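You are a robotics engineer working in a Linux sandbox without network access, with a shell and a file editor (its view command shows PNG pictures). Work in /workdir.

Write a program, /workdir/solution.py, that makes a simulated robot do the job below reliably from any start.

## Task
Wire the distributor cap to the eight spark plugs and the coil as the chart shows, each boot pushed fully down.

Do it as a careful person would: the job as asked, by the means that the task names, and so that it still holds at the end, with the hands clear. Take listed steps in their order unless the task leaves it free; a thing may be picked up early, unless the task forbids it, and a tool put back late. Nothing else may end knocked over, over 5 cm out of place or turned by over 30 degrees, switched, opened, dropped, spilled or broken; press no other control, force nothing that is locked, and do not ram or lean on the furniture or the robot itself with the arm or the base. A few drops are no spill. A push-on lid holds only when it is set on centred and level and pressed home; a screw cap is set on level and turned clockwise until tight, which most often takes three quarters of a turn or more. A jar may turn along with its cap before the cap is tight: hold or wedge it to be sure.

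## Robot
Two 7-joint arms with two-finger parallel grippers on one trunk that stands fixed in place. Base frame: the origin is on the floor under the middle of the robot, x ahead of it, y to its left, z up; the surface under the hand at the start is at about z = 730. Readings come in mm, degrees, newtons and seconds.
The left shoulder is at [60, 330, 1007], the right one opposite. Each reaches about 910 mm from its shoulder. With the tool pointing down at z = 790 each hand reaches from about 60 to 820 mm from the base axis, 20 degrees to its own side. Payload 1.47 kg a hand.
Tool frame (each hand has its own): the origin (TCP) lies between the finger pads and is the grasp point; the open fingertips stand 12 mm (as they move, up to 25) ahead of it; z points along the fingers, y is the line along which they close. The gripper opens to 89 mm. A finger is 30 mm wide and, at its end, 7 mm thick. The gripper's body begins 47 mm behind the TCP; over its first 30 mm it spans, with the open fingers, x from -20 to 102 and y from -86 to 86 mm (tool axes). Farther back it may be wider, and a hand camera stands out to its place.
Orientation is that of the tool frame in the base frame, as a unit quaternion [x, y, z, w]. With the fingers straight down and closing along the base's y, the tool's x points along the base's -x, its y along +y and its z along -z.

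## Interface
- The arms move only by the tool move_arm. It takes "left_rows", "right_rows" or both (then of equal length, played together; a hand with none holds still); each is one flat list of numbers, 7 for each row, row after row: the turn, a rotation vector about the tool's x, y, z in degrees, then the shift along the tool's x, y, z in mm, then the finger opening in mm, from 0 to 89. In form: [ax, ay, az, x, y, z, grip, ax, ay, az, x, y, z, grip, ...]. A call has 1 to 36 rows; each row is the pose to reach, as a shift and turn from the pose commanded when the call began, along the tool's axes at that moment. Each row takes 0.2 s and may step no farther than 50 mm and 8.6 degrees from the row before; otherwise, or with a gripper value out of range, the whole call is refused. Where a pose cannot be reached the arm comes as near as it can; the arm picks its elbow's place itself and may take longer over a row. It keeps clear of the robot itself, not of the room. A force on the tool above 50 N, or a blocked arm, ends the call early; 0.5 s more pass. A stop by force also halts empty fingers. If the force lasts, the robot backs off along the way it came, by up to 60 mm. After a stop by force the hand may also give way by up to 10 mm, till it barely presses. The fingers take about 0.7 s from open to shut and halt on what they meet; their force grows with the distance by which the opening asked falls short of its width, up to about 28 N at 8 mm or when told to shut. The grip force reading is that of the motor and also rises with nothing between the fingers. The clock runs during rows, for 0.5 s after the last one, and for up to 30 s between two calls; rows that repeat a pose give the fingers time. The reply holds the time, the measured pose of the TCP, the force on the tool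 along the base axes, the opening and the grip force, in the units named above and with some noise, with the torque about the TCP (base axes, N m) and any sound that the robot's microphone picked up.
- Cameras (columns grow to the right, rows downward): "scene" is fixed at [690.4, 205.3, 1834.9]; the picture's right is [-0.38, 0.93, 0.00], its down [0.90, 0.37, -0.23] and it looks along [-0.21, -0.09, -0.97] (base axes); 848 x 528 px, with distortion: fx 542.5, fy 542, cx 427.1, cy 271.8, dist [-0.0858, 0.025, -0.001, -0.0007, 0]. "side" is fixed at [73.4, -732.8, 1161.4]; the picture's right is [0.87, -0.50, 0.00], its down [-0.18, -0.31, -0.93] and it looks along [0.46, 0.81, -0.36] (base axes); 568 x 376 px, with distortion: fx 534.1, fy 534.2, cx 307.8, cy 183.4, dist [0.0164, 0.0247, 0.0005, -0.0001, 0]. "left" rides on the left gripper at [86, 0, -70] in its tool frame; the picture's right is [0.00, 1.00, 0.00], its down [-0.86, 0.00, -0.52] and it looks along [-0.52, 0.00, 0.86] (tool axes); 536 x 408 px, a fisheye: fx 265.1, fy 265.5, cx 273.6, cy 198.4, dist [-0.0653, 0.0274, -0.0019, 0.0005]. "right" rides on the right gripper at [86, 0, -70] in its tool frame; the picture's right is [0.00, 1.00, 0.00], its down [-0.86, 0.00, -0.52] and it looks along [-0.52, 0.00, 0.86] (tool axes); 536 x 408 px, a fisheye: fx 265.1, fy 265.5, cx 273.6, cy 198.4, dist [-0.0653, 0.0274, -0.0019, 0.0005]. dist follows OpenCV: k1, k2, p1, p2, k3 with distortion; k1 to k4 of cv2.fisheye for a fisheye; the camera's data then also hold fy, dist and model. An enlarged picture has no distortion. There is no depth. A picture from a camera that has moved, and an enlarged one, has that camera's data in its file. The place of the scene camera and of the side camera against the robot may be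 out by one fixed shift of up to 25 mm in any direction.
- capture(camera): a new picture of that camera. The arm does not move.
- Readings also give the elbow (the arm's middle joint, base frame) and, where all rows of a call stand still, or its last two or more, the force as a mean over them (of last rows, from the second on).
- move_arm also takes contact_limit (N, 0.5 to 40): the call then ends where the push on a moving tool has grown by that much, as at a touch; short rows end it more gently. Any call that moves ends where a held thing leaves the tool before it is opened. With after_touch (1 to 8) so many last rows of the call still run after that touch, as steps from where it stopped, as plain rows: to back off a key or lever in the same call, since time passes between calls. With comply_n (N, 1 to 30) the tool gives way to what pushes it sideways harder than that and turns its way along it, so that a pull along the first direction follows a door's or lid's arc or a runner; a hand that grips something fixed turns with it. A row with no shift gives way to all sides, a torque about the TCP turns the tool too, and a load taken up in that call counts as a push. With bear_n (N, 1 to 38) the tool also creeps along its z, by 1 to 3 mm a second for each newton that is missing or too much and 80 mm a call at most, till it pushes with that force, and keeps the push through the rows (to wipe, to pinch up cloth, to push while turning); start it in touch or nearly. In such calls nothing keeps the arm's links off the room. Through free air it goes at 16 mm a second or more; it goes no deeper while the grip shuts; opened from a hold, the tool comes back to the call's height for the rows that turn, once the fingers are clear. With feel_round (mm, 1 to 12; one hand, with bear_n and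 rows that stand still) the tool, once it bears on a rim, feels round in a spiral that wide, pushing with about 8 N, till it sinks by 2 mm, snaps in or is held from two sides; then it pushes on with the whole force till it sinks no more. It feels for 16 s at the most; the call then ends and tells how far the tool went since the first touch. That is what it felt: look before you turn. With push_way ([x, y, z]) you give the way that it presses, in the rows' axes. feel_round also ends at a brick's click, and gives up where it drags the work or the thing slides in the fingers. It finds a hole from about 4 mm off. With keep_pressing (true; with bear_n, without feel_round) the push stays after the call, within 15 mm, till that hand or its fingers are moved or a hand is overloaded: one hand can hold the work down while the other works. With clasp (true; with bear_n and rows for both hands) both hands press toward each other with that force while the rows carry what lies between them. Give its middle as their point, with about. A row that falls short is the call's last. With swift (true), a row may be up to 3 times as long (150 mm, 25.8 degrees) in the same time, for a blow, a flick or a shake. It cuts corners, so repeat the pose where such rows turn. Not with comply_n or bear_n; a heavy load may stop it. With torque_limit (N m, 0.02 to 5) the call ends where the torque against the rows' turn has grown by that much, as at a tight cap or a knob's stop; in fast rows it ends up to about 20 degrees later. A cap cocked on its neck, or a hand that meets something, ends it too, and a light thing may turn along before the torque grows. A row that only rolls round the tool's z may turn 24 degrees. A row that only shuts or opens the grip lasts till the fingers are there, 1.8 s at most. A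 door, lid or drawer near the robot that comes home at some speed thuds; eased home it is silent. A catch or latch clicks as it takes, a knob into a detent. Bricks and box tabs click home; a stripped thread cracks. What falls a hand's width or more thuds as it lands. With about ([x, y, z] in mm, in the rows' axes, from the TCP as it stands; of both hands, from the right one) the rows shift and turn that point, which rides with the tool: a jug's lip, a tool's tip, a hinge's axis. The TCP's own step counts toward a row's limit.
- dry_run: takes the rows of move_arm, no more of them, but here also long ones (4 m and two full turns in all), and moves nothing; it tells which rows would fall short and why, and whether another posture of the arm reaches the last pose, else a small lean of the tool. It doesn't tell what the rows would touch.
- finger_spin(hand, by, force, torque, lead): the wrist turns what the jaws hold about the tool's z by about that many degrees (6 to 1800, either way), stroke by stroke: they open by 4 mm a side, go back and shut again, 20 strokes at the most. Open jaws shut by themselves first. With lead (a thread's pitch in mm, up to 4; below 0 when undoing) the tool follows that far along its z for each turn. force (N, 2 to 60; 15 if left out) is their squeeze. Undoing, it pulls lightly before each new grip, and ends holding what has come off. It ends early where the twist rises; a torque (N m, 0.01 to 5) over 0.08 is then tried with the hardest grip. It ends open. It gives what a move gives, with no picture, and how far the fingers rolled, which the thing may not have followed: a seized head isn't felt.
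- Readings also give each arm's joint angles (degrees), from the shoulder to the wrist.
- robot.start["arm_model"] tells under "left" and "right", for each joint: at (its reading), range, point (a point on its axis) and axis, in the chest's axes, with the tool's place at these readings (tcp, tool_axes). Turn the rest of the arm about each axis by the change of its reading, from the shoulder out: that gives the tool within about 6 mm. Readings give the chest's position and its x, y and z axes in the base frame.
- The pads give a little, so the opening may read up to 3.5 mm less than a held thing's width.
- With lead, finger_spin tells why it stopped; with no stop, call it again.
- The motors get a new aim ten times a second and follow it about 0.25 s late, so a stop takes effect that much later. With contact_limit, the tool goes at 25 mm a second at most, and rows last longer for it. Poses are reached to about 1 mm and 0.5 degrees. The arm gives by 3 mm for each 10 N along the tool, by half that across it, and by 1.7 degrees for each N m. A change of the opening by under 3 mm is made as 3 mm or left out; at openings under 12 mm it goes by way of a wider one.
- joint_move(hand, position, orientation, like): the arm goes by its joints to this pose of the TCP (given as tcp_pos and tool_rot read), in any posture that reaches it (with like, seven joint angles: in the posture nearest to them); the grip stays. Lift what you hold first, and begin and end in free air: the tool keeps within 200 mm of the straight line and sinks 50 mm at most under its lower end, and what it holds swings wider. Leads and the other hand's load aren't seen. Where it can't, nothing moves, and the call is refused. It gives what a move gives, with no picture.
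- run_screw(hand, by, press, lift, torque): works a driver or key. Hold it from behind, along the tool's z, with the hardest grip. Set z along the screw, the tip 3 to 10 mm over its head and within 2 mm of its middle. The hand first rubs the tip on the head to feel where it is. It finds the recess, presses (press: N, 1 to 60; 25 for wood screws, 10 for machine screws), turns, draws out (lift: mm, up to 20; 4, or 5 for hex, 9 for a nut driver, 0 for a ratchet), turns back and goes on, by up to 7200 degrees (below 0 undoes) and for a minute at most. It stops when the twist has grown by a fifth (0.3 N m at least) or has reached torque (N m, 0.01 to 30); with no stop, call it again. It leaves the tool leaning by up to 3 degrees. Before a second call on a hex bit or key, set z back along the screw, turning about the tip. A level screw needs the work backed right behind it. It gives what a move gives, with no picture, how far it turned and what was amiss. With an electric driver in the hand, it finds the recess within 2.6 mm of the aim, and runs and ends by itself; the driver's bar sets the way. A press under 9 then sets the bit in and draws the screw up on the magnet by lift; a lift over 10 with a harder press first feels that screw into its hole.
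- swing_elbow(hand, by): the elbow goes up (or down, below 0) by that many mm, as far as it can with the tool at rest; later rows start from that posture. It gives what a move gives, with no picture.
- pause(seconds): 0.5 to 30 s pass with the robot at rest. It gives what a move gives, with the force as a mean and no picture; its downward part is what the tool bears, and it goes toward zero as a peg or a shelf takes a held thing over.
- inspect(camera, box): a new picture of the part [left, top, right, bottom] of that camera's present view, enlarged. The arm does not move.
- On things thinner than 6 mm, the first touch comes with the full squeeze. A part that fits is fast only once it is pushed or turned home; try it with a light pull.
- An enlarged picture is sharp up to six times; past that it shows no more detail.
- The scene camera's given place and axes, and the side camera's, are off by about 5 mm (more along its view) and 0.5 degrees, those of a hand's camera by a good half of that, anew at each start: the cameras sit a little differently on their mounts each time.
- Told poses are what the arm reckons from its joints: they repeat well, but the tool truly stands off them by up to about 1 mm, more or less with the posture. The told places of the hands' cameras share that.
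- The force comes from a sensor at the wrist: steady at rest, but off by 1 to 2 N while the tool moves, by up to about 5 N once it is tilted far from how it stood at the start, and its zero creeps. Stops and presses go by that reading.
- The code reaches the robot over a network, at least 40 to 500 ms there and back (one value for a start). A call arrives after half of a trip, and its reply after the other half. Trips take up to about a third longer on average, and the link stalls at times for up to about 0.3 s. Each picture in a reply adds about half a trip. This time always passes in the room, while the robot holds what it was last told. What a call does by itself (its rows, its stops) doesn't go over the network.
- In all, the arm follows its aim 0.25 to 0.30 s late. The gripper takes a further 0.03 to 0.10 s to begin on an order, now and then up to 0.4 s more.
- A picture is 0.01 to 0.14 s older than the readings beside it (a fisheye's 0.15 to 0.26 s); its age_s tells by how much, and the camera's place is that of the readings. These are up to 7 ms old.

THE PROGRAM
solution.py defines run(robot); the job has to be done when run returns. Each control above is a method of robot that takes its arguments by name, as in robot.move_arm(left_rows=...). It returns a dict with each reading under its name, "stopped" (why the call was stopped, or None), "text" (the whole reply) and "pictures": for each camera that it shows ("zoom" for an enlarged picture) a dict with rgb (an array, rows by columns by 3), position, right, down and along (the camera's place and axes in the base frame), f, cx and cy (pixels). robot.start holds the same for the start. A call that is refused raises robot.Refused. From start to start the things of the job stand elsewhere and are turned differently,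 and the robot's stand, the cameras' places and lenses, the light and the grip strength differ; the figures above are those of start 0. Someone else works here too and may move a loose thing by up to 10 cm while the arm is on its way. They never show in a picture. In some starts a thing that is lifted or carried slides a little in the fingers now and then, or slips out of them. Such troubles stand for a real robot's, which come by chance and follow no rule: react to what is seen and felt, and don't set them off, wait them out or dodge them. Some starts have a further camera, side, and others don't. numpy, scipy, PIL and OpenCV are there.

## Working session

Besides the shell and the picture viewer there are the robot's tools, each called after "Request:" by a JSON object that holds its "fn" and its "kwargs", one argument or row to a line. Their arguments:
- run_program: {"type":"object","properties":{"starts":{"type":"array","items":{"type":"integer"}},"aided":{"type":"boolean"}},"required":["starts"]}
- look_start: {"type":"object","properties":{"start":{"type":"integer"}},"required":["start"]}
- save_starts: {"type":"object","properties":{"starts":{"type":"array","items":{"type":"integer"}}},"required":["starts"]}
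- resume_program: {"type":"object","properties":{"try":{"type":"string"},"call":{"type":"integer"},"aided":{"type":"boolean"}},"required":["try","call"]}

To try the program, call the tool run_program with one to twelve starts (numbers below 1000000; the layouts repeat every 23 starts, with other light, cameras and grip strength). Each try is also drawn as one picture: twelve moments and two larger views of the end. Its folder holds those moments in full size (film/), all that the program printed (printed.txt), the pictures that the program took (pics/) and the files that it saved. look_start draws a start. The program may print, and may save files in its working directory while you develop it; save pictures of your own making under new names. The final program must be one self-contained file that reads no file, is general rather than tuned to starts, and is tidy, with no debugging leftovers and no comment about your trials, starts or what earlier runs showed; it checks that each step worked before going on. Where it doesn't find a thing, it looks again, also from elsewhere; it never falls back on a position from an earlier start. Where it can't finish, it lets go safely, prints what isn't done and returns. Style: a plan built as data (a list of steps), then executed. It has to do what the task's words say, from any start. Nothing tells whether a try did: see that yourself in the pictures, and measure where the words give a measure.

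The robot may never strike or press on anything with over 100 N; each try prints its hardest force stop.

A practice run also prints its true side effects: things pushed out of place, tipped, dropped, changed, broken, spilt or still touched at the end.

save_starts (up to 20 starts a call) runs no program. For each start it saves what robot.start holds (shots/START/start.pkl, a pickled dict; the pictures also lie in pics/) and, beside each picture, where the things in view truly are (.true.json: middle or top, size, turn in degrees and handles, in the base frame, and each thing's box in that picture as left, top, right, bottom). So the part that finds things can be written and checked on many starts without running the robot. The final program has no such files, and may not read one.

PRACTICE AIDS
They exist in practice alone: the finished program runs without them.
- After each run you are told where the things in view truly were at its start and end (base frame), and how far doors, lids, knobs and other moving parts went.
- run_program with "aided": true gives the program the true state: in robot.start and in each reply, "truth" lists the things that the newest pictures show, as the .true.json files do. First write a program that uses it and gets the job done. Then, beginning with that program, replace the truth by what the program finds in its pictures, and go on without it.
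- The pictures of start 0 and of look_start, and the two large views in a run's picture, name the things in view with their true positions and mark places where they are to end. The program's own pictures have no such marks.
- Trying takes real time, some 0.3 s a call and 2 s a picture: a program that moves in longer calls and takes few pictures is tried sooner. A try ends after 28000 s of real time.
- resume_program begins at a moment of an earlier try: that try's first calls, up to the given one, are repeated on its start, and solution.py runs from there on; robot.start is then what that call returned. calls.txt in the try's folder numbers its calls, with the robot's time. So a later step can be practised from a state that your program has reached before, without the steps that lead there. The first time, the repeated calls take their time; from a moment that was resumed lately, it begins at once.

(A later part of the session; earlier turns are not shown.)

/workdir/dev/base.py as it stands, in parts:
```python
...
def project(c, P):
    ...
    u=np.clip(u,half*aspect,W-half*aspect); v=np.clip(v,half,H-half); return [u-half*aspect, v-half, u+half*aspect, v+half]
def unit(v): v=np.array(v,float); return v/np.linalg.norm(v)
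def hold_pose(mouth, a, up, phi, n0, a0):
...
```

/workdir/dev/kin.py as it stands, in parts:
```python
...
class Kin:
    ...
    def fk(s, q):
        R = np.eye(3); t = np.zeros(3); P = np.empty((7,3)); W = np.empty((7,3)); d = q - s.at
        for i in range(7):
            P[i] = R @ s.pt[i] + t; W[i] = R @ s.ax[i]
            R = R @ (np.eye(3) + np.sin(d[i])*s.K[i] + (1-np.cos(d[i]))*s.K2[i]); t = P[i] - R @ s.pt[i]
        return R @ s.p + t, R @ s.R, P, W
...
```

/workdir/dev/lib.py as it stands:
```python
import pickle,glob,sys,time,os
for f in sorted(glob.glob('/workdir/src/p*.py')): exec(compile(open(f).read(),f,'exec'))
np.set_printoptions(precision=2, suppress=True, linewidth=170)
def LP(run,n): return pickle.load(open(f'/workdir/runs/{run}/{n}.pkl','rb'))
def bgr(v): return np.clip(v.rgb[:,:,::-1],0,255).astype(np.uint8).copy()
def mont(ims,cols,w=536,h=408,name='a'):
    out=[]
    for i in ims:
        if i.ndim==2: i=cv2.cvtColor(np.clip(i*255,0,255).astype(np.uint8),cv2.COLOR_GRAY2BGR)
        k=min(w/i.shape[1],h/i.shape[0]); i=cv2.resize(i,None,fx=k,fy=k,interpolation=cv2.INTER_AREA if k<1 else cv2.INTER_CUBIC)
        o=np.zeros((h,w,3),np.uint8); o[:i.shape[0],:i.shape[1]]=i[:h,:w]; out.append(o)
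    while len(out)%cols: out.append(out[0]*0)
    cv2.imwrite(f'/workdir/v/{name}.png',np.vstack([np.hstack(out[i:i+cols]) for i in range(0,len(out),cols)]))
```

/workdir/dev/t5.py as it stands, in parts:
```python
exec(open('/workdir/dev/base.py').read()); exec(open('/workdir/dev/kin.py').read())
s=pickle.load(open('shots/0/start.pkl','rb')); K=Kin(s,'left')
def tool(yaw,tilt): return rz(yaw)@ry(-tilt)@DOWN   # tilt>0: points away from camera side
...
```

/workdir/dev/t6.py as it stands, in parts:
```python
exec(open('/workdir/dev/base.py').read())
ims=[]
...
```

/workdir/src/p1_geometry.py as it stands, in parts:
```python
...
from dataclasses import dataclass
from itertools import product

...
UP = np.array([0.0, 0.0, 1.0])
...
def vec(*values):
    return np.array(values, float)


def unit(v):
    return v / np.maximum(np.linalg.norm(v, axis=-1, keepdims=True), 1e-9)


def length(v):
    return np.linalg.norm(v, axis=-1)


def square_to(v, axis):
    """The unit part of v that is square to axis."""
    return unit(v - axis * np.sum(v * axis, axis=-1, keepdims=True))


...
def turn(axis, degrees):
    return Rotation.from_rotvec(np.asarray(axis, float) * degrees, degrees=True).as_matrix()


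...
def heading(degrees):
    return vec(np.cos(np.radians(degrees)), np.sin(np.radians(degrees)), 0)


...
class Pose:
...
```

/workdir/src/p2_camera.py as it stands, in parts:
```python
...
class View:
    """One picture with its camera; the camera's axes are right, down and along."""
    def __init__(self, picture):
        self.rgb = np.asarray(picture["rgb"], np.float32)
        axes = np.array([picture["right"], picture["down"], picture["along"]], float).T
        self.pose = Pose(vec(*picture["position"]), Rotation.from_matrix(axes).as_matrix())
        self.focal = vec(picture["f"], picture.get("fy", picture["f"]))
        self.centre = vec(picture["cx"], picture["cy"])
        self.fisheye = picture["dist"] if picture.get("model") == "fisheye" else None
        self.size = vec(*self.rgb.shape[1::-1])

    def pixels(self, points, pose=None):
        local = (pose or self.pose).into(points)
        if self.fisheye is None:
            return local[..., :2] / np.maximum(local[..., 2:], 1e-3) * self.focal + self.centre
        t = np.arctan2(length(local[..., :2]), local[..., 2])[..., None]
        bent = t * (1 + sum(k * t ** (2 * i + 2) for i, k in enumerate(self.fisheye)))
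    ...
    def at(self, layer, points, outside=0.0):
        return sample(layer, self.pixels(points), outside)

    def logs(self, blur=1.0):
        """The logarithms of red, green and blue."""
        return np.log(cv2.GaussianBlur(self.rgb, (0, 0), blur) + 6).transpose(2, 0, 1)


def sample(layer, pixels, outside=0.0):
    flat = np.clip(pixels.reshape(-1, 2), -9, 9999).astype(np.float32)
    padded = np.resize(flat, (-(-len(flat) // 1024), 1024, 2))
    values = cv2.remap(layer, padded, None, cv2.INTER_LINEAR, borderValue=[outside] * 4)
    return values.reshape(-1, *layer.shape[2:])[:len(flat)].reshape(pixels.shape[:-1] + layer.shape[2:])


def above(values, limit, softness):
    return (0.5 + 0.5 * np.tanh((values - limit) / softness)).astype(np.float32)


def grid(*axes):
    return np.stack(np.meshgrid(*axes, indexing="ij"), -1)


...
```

View /workdir/v/a.png

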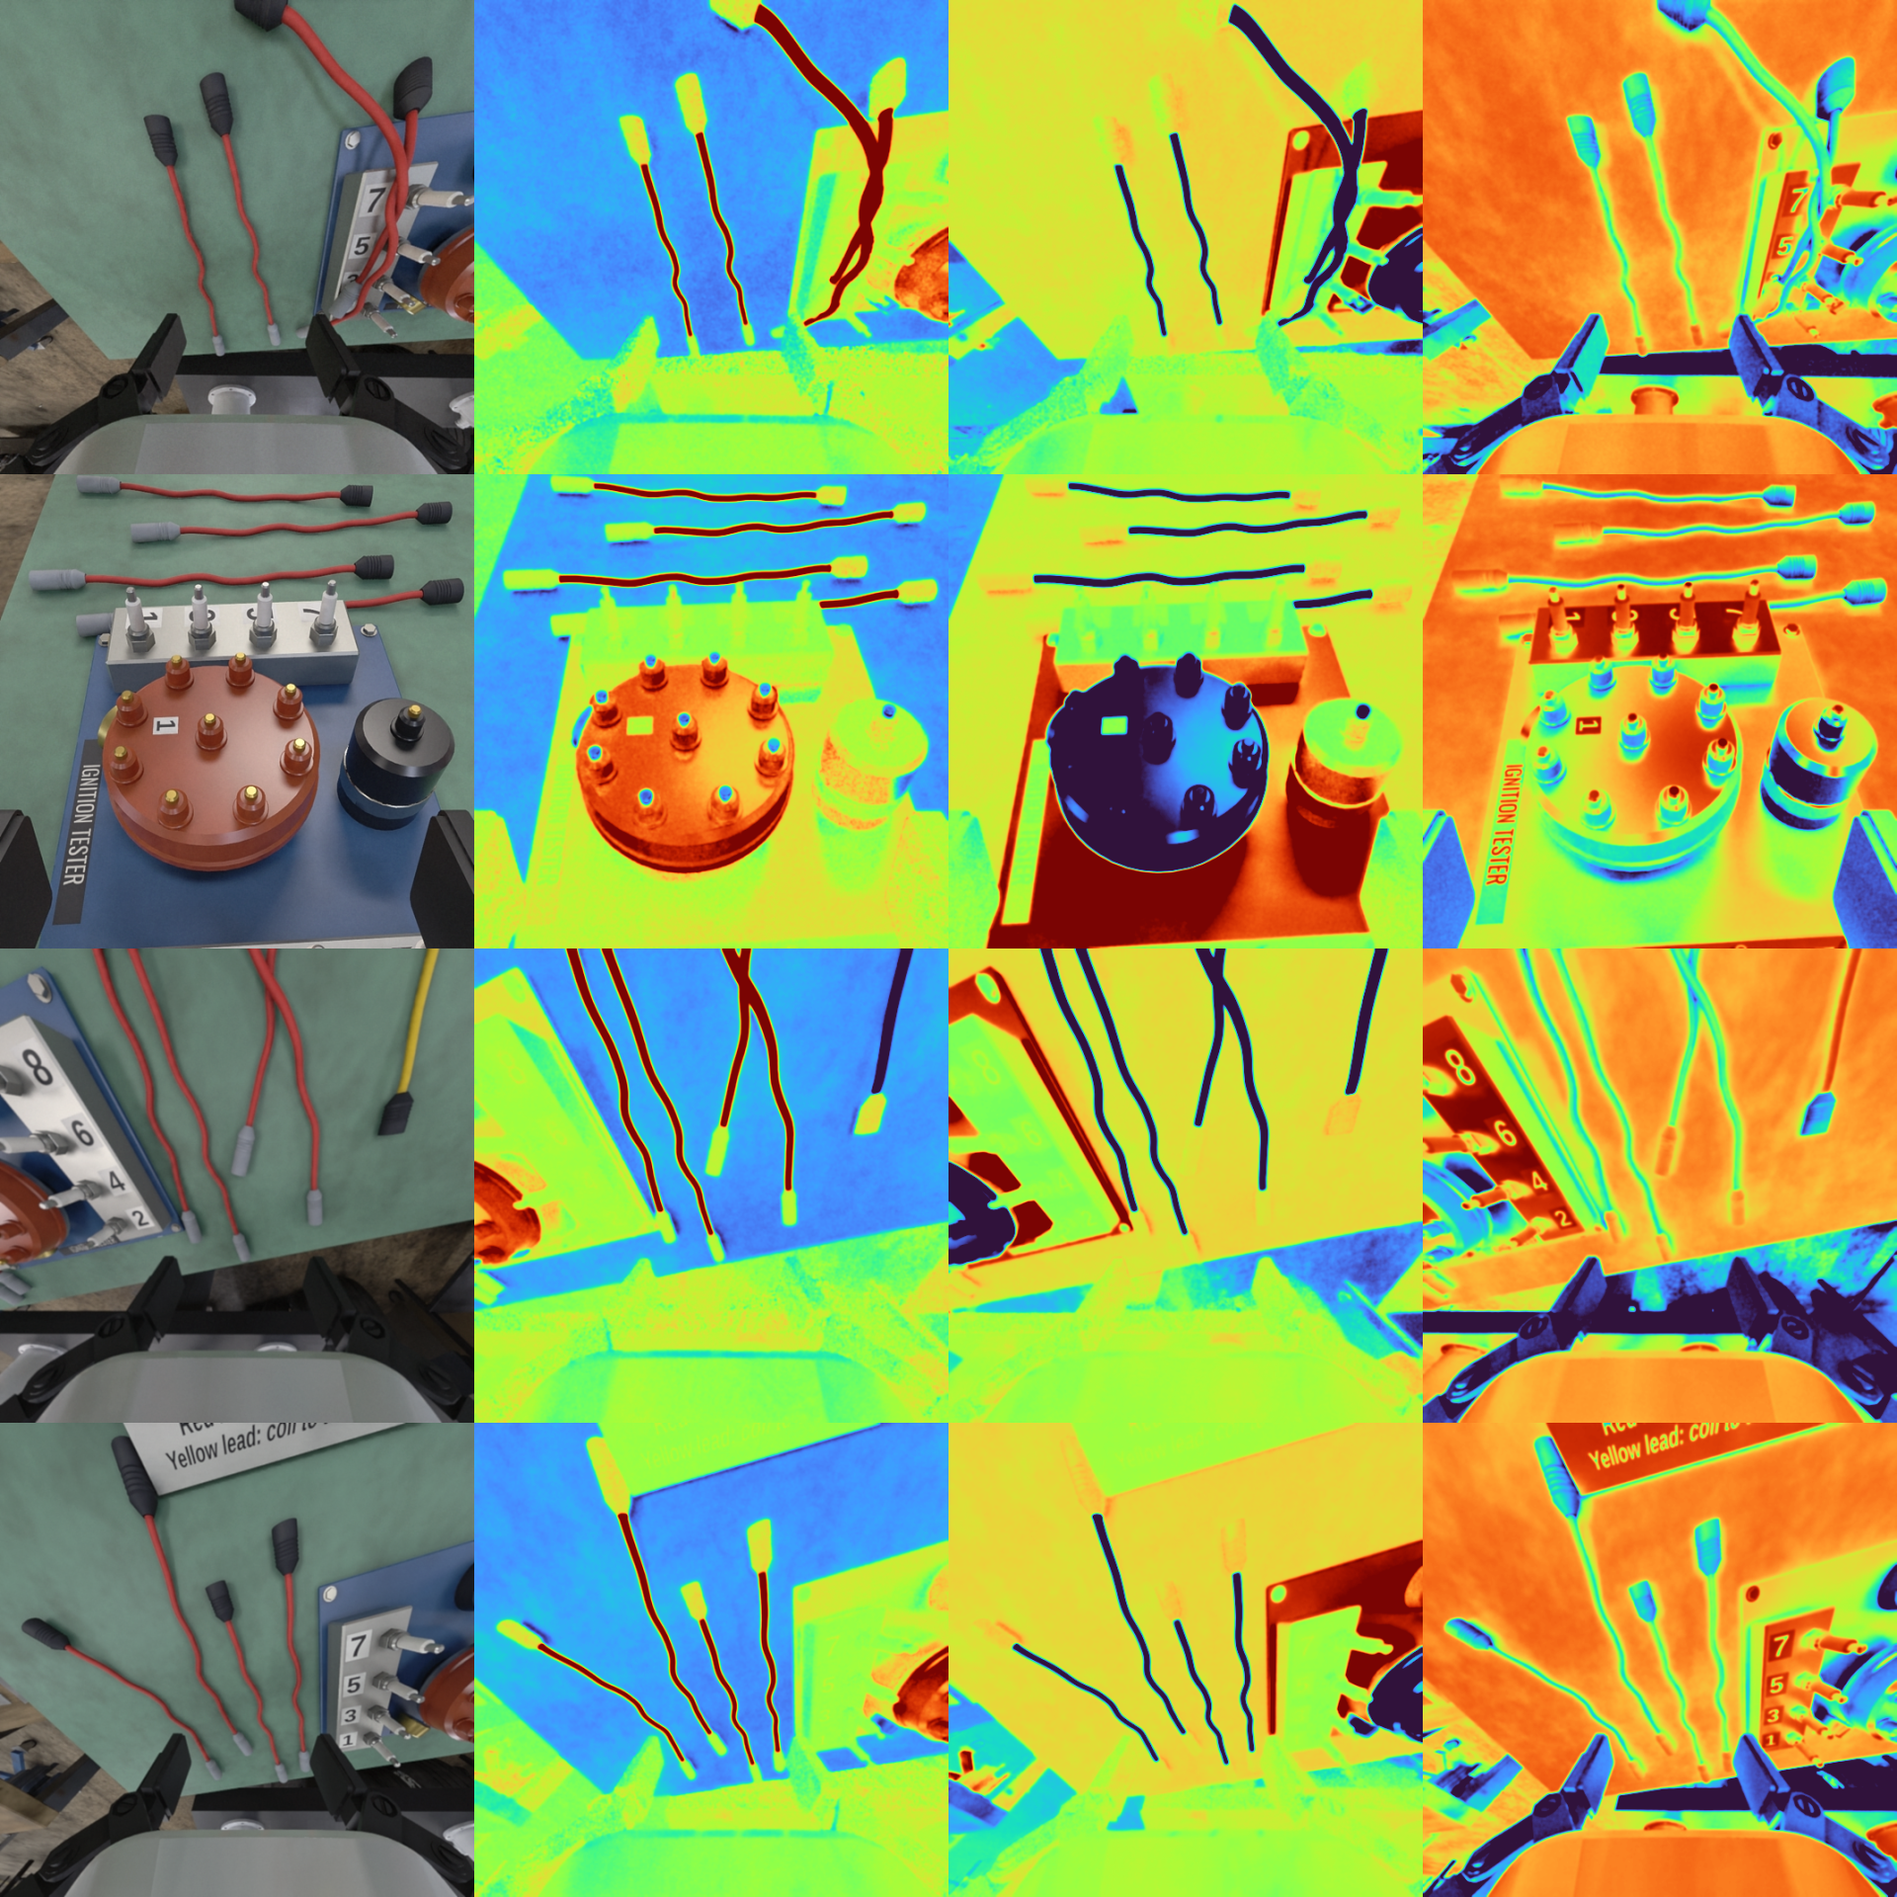

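```bash
cd /workdir; cat > src/p3_boots.py <<'E'

# ---------------------------------------------------------------- finding boots in pictures


@dataclass(frozen=True)
class Kind:
    """A rubber boot: a barrel from the mouth on, then a cone to the neck, where the cable leaves."""
    colour: str
    radius: float
    barrel: float
    length: float

    def rings(self):
        """Points on its outline, with the mouth at the origin and opening along z."""
        profile = [(0, self.radius), (self.barrel, self.radius), (self.length, 5.5)]
        return np.array([r * heading(a) - s * UP for s, r in profile for a in range(0, 360, 10)])


GREY = Kind("grey", 9.5, 42.0, 52.0)
BLACK = Kind("black", 11.5, 26.0, 36.0)


@dataclass
class Boot:
    """The axis points out of the mouth."""
    kind: Kind
    mouth: np.ndarray
    axis: np.ndarray
    score: float = 0.0

    def point(self, from_mouth):
        return self.mouth - np.multiply.outer(from_mouth, self.axis)

    @property
    def middle(self):
        return self.point(self.kind.length / 2)

    def frame(self):
        across = unit(np.cross(self.axis, np.eye(3)[np.argmin(abs(self.axis))]))
        return Pose(self.mouth, np.column_stack([across, np.cross(self.axis, across), self.axis]))

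    def into(self, pose):
        return Boot(self.kind, pose.into(self.mouth), self.axis @ pose.R, self.score)

    def out(self, pose):
        return Boot(self.kind, pose.out(self.mouth), pose.R @ self.axis, self.score)


def colour_layers(view):
    """For each colour, how well each pixel fits it, from 0 to 1."""
    r, g, b = view.logs()
    magenta, blue, light = r + b - 2 * g, b - r, g - np.log(136)
    rubber = above(magenta, -0.11, 0.06) * above(-magenta, -0.38, 0.08) * above(-blue, -0.45, 0.08)
    return {
        "grey": rubber * above(blue, 0.03, 0.05) * above(light, -0.7, 0.12) * above(-light, -0.4, 0.1),
        "black": rubber * above(blue, -0.05, 0.08) * above(-light, 0.55, 0.12),
        "red": above(r - g, 0.35, 0.1) * above(magenta, 0.3, 0.1),
        "yellow": above(g - b, 0.45, 0.1) * above(r - g, -0.02, 0.05) * above(g - r, -0.3, 0.05),
        "table": above(-magenta, 0.15, 0.05) * above(g - r, 0.08, 0.04),
    }


def directions(count):
    """Directions spread evenly over the sphere."""
    z = 1 - (2 * np.arange(count) + 1) / count
    around = np.arange(count) * np.pi * (3 - 5 ** 0.5)
    return np.column_stack([np.sqrt(1 - z * z) * np.cos(around), np.sqrt(1 - z * z) * np.sin(around), z])


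def boot_scores(views, kind, cable, mouths, axes):
    """How much each guess looks like a boot with its cable; 1 at best."""
    r, size = kind.radius, kind.length
    inner = grid(np.linspace(0.08, 0.8, 5) * size, vec(-0.7, 0, 0.7) * r).reshape(-1, 2)
    outer = grid(np.linspace(0.1, 0.8, 4) * size, vec(-r - 2.5, r + 2.5)).reshape(-1, 2)
    stub = grid(size + vec(3, 7, 12), vec(0)).reshape(-1, 2)
    total = 0
    for view in views:
        sight = unit(mouths - view.pose.p)
        across = unit(np.cross(axes, sight))
        ahead = square_to(axes, sight) * (2.5 + r * abs(np.sum(axes * sight, -1, keepdims=True)))

        def mean(colour, places, origins=mouths):
            points = origins[:, None] - places[:, :1] * axes[:, None] + places[:, 1:] * across[:, None]
            return view.at(view.layers[colour], points, 0.3).mean(1)

        front = mean(kind.colour, grid(vec(0), vec(-0.4, 0, 0.4) * r).reshape(-1, 2), mouths + ahead)
        total = total + mean(kind.colour, inner) - 0.4 * mean(kind.colour, outer) - 0.2 * front + 0.5 * (mean(cable, stub) - 1)
    return total / len(views)


def find_boots(views, kind, cable, places, axes=None, most=8):
    """The boots whose necks lie at or near the given places, best first."""
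    axes = directions(300) if axes is None else axes
    middle = places.mean(0)
    near = []
    for view in views:
        blur = 3.5 * view.scale(middle)
        rubber, wire = (cv2.GaussianBlur(view.layers[colour], (0, 0), blur) for colour in (kind.colour, cable))
        near.append(view.at(np.minimum(np.minimum(rubber, wire) / 0.25, 1), places, 0.4))
    near = np.mean(near, 0)
    necks = places[[i for i in np.argsort(-near)[:700] if near[i] > 0.45]]
    if not len(necks):
        return []
    necks, axes = np.repeat(necks, len(axes), 0), np.tile(axes, (len(necks), 1))
    probes = [(cable, -8), (kind.colour, 0.4 * kind.length), (kind.colour, 0.85 * kind.length)]
    rough = sum(view.at(view.layers[colour], necks + s * axes, 0.3) for view in views for colour, s in probes)
    keep = np.argsort(-rough)[:12000]
    mouths, axes = necks[keep] + kind.length * axes[keep], axes[keep]
    scores = boot_scores(views, kind, cable, mouths, axes)
    middles = mouths - kind.length / 2 * axes
    boots = []
    for _ in range(most):
        best = np.argmax(scores)
        if scores[best] < 0.1:
            break
        boot = climb(views, cable, Boot(kind, mouths[best], axes[best]))
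        scores[(length(middles - middles[best]) < 15) | (length(middles - boot.middle) < 15)] = -1
        boots.append(boot)
    found = []
    for boot in sorted(boots, key=lambda b: -b.score):
        if boot.score > 0.35 and not any(same_in_a_view(views, boot, other) for other in found):
            found.append(boot)
    return found


def same_in_a_view(views, one, other):
    """Whether both claim the same patch of some picture."""
    return any(length(v.pixels(one.middle) - v.pixels(other.middle)) < 9 * v.scale(one.middle)
               and length(v.pixels(one.mouth) - v.pixels(other.mouth)) < 15 * v.scale(one.middle) for v in views)


def climb(views, cable, boot):
    """The best-looking boot near a guess."""
    random = np.random.default_rng(0)
    middle, axis, half = boot.middle, boot.axis, boot.kind.length / 2
    for spread in (3, 2.2, 1.5, 1, 0.7):
        noise = random.normal(size=(2, 200, 3)) * spread
        noise[:, 0] = 0
        middles, axes = middle + noise[0], unit(axis + noise[1] / half)
        scores = boot_scores(views, boot.kind, cable, middles + half * axes, axes)
        best = np.argmax(scores)
        middle, axis = middles[best], axes[best]
    return Boot(boot.kind, middle + half * axis, axis, float(scores[best]))


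def outline(view, boot):
    """Points of the boot that lie on its outline in a view, and the outline's outward normals in pixels."""
    points = boot.frame().out(boot.kind.rings())
    pixels = view.pixels(points)
    hull = cv2.convexHull(pixels.astype(np.float32), returnPoints=False).ravel()
    hull = np.append(hull, hull[0])
    steps = np.diff(pixels[hull], axis=0)
    run = np.append(0, np.cumsum(length(steps)))
    marks = (np.arange(70) + 0.5) / 70 * run[-1]
    normals = unit(steps[np.searchsorted(run, marks) - 1] @ [[0, -1], [1, 0]])
    on_outline = np.column_stack([np.interp(marks, run, points[hull, i]) for i in range(3)])
    outward = np.sum(normals * (view.pixels(on_outline) - pixels.mean(0)), 1, keepdims=True)
    return on_outline, normals * np.sign(outward)


def edges_seen(view, boot, reach):
    """Where the boot's outline shows: its points, their normals, the pixels of the edge, and weights."""
    points, normals = outline(view, boot)
    scale = view.scale(boot.middle)
    offsets = np.arange(-reach - 1.5, reach + 1.51, 0.125)
    pixels = view.pixels(points)
    profiles = sample(view.layers[boot.kind.colour], pixels[:, None] + normals[:, None] * offsets[:, None] * scale, np.nan)
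    ramp = np.sin(np.linspace(0, 2 * np.pi, 25))
    falls = np.nan_to_num(np.lib.stride_tricks.sliding_window_view(profiles, 25, axis=1) @ ramp / ramp[:12].sum())
    offsets = offsets[12:-12]
    best = np.argmax(falls * (1 - 0.3 * (offsets / reach) ** 2), 1)
    found = pixels + normals * offsets[best, None] * scale
    strength = falls[np.arange(len(best)), best]
    clear = (strength > 0.3) & (abs(offsets[best]) < reach - 0.1) & (sample(view.hidden, found, 1.0) < 0.1)
    return points, normals / scale, found, np.where(clear, strength, 0)


def fit_boot(views, guess, loose=(4.0, 12.0), reaches=(4, 3, 2, 1.5)):
    """Fits the outline to the edges. loose is how far (mm, degrees) the guess may be out.

    The score of the result is the share of the outline that lies on an edge.
    """
    frame = Pose(guess.middle, guess.frame().R)
    half = guess.kind.length / 2

    def placed(x):
        return Pose(frame.p + x[:3], frame.R @ turn((x[3], x[4], 0), 1))

    x = np.zeros(5)
    for reach in reaches:
        pose = placed(x)
        boot = Boot(guess.kind, pose.out(half * UP), pose.R[:, 2])
        edges = [(view, *edges_seen(view, boot, reach)) for view in views]

        def misses(x):
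            now = placed(x)
            return np.concatenate([np.sum((view.pixels(now.out(pose.into(points))) - found) * normals, 1) * weights
                                   for view, points, normals, found, weights in edges])

        x = least_squares(lambda x: np.concatenate([misses(x) / 0.5, x[:3] / loose[0], x[3:] / loose[1]]),
                          x, loss="cauchy", max_nfev=15).x
    weights = np.concatenate([edge[-1] for edge in edges])
    pose = placed(x)
    return Boot(guess.kind, pose.out(half * UP), pose.R[:, 2], float(np.mean(abs(misses(x)) < 0.8 * weights)))
E
python3 - <<'E'
import re
s=open('/workdir/src/p2_camera.py').read()
s=s.replace('''        self.size = vec(*self.rgb.shape[1::-1])
''','''        self.size = vec(*self.rgb.shape[1::-1])
        self.hidden = np.zeros(self.rgb.shape[:2], np.float32)

    @cached_property
    def layers(self):
        return colour_layers(self)
''')
open('/workdir/src/p2_camera.py','w').write(s)
s=open('/workdir/src/p1_geometry.py').read()
s=s.replace('from itertools','from functools import cached_property\nfrom itertools')
open('/workdir/src/p1_geometry.py','w').write(s)
E
cat >> dev/lib.py <<'E'
def draw(v,boots,k=2,col=(0,255,255)):
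    im=cv2.resize(bgr(v),None,fx=k,fy=k,interpolation=cv2.INTER_CUBIC)
    for b in boots:
        u=(v.pixels(outline(v,b)[0])+.5)*k-.5
        for a in u: cv2.circle(im,(int(np.clip(a[0],-99,9999)+.5),int(np.clip(a[1],-99,9999)+.5)),1,col,-1)
        cv2.putText(im,'%.2f'%b.score,tuple(int(a) for a in np.clip(u.max(0),-99,9999)),0,.5,col,1)
    return im
E
cat > dev/t10.py <<'E'
exec(open('/workdir/dev/lib.py').read())
import json
cal=pickle.load(open('dev/cal008b.pkl','rb')); ims=[]
for (run,h),(x,g) in cal.items():
    vs=[View(LP(run,f'{h}_{n}')) for n in ('svz','near','near2')]
    for v in vs: v.rgb*=g; v.pose=Pose(v.pose.out(x[:3]),v.pose.R@turn(x[3:6],1))
    E=Pose(vec(*x[6:8],0),turn(UP,x[9])); sd=1 if h=='left' else -1
    t=time.time(); B=find_boots(vs,GREY,'red',E.out(grid(np.arange(-180,120,4),sd*np.arange(90,450,4),np.arange(738,800,5)).reshape(-1,3)),most=12); t1=time.time()
    F=[fit_boot(vs,b) for b in B]; print(run,h,'%.1f %.1f'%(t1-t,time.time()-t1))
    T=[np.array(a['centre']) for f in glob.glob(f'shots/{run.split("start")[1]}/pics/*true.json') for a in (lambda j: j if isinstance(j,list) else j['things'])(json.load(open(f))) if 'grey' in a['name']]
    for b,f in zip(B,F): print('   ',b.middle,b.axis,'%.2f'%b.score,f.middle,f.axis,'%.2f'%f.score,'err',min((f.middle-t for t in T),key=length))
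    if run!='008_start5': ims+=[draw(v,F) for v in vs[1:]]
mont(ims,3,660,660)
E
python3 dev/t10.py
```

```text
008_start2 left 0.4 0.2
    [310.79 243.07 743.45] [-0.96 -0.26  0.06] 0.77 [309.23 242.48 739.81] [-0.97 -0.25 -0.05] 0.51 err [2.23 0.48 0.81]
    [275.5  349.95 740.58] [-0.99 -0.13  0.08] 0.76 [276.06 350.99 739.66] [-0.99 -0.12  0.04] 0.45 err [-30.94 108.99   0.66]
    [565.46 194.7  778.28] [-0.12  0.96  0.26] 0.59 [568.04 186.54 772.45] [-0.16  0.99  0.04] 0.21 err [146.04  20.54 -11.55]
    [565.98 181.44 742.74] [-0.23  0.55 -0.8 ] 0.57 [567.39 180.19 737.33] [-0.18  0.58 -0.79] 0.12 err [145.39  14.19 -46.67]
    [422.99 167.99 788.  ] [-0.93  0.08 -0.35] 0.52 [424.98 170.41 789.7 ] [-0.93  0.06 -0.37] 0.19 err [2.98 4.41 5.7 ]
008_start2 right 0.3 0.1
    [ 465.99 -221.47  741.94] [-0.89  0.43 -0.15] 0.81 [ 464.7  -220.11  737.11] [-0.92  0.4   0.01] 0.58 err [-1.3  -0.11 -1.89]
    [ 352.58 -335.23  744.13] [-0.98 -0.18  0.03] 0.75 [ 352.38 -335.58  740.19] [-0.98 -0.19 -0.05] 0.43 err [-33.62 -79.58   1.19]
    [ 402.97 -377.72  743.66] [-0.99 -0.15  0.  ] 0.75 [ 401.09 -379.34  738.2 ] [-0.99 -0.13 -0.  ] 0.46 err [  15.09 -123.34   -0.8 ]
    [ 387.09 -256.23  743.41] [-1.   -0.04 -0.05] 0.74 [ 386.7  -255.61  741.79] [-1.   -0.02 -0.08] 0.48 err [0.7  0.39 2.79]
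008_start5 left 0.2 0.1
    [326.   408.07 742.1 ] [-1.   -0.05  0.01] 0.80 [325.71 408.27 742.23] [-1.   -0.06 -0.05] 0.62 err [1.71 0.27 3.23]
    [411.22 491.96 743.87] [-0.99 -0.11  0.02] 0.80 [410.85 493.19 741.24] [-0.99 -0.09 -0.08] 0.60 err [0.85 0.19 2.24]
    [383.18 343.02 740.51] [-0.99 -0.14  0.09] 0.74 [383.69 342.94 739.54] [-0.99 -0.14  0.02] 0.42 err [ 0.69 -0.06  0.54]
008_start5 right 0.2 0.1
    [434.25 -23.76 744.78] [-0.99  0.11 -0.01] 0.89 [436.01 -24.21 745.34] [-0.99  0.13 -0.1 ] 0.73 err [ 1.01 -3.21  6.34]
    [454.51 -91.7  744.19] [-0.99  0.1   0.02] 0.75 [454.9  -90.5  742.28] [-0.98  0.13 -0.12] 0.42 err [-0.1  -1.5   3.28]
    [ 454.95 -213.12  741.86] [-1.   -0.04  0.01] 0.73 [ 454.8  -212.94  740.46] [-1.   -0.06 -0.06] 0.42 err [  -0.2  -123.94    1.46]
    [ 409.98 -113.11  743.18] [-0.99  0.16  0.03] 0.73 [ 410.5  -112.79  741.84] [-0.98  0.14 -0.11] 0.42 err [-44.5  -23.79   2.84]
008_start19 left 0.2 0.1
    [359.46 210.06 743.63] [-0.97 -0.24  0.05] 0.85 [361.06 209.83 742.29] [-0.96 -0.27 -0.1 ] 0.70 err [5.06 0.83 3.29]
    [322.06 249.81 739.87] [-0.94 -0.32  0.05] 0.84 [324.67 250.7  741.89] [-0.95 -0.32  0.01] 0.68 err [4.67 0.7  2.89]
    [330.44 388.59 740.19] [-0.95 -0.3   0.03] 0.82 [330.99 389.4  739.48] [-0.96 -0.26 -0.09] 0.68 err [-69.01  59.4    0.48]
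    [402.54 329.7  740.34] [-0.88 -0.46  0.11] 0.81 [402.68 330.19 739.17] [-0.89 -0.45 -0.05] 0.70 err [2.68 0.19 0.17]
008_start19 right 0.2 0.1
    [ 587.17 -239.42  741.85] [-0.96  0.27 -0.09] 0.80 [ 586.43 -238.58  739.81] [-0.97  0.25 -0.05] 0.66 err [103.43 -79.58   0.81]
    [ 447.78 -235.85  745.89] [-0.96 -0.26 -0.01] 0.79 [ 447.42 -235.27  743.1 ] [-0.96 -0.25 -0.12] 0.66 err [ 2.42 -0.27  4.1 ]
    [ 485.22 -161.35  744.75] [-0.99 -0.07 -0.13] 0.79 [ 485.43 -160.34  742.66] [-0.99 -0.09 -0.12] 0.58 err [ 2.43 -1.34  3.66]
    [ 518.   -339.76  742.08] [-0.95 -0.27 -0.12] 0.79 [ 516.96 -340.28  739.45] [-0.96 -0.28 -0.06] 0.56 err [  71.96 -105.28    0.45]
```

```bash
cd /workdir; cat > dev/t11.py <<'E'
exec(open('/workdir/dev/lib.py').read()); exec(open('/workdir/dev/base.py').read().replace('def unit','def unit_')); exec(open('/workdir/dev/kin.py').read())
s=pickle.load(open('shots/0/start.pkl','rb')); K=Kin(s,'left')
for q in ([0]*7,[0,0,0,90,0,90,0]):
    p,R,P,W=K.fk(np.radians(q)); print(p,R[:,0],R[:,2]); print(np.c_[P,W])
ims=[]
for k in range(23):
    s=pickle.load(open(f'shots/{k}/start.pkl','rb')); c=s['pictures']['scene']
    G=grid(np.arange(1100,150,-3.),np.arange(750,-750,-3.),[732.])[:,:,0]; uv=project(c,G.reshape(-1,3)).astype(np.float32).reshape(*G.shape[:2],2)
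    im=cv2.remap(c['rgb'],uv[...,0],uv[...,1],cv2.INTER_LINEAR)[:,:,::-1].copy()
    for x in range(200,1100,100):
        for y in range(-700,750,100): cv2.circle(im,(int((750-y)/3),int((1100-x)/3)),2 if y==0 or x==500 else 1,(255,0,255),-1)
    cv2.putText(im,str(k),(3,18),0,.7,(0,255,255),2); ims.append(im)
mont(ims,4,500,317)
E
python3 dev/t11.py
```

```text
[ -41.19  329.91 1889.3 ] [-1.  0.  0.] [ 0. -0.  1.]
[[  59.97  329.99 1007.      0.      0.     -1.  ]
 [  59.97  329.99 1007.      0.      1.      0.  ]
 [  59.96  330.01 1300.01    0.     -0.     -1.  ]
 [ 112.39  330.02 1299.98    0.      1.     -0.  ]
 [  34.8   330.05 1642.52   -0.     -0.     -1.  ]
 [  34.8   330.05 1642.52    0.      1.      0.  ]
 [ -41.21  329.96 1739.5    -0.      0.     -1.  ]]
[ 530.92  329.8  1130.79] [ 1. -0. -0.] [-0. -0. -1.]
[[  59.97  329.99 1007.      0.      0.     -1.  ]
 [  59.97  329.99 1007.      0.      1.      0.  ]
 [  59.96  330.01 1300.01    0.     -0.     -1.  ]
 [ 112.39  330.02 1299.98    0.      1.     -0.  ]
 [ 454.93  329.98 1377.58   -1.      0.      0.  ]
 [ 454.93  329.98 1377.58    0.      1.     -0.  ]
 [ 530.93  329.86 1280.6     0.      0.      1.  ]]
```

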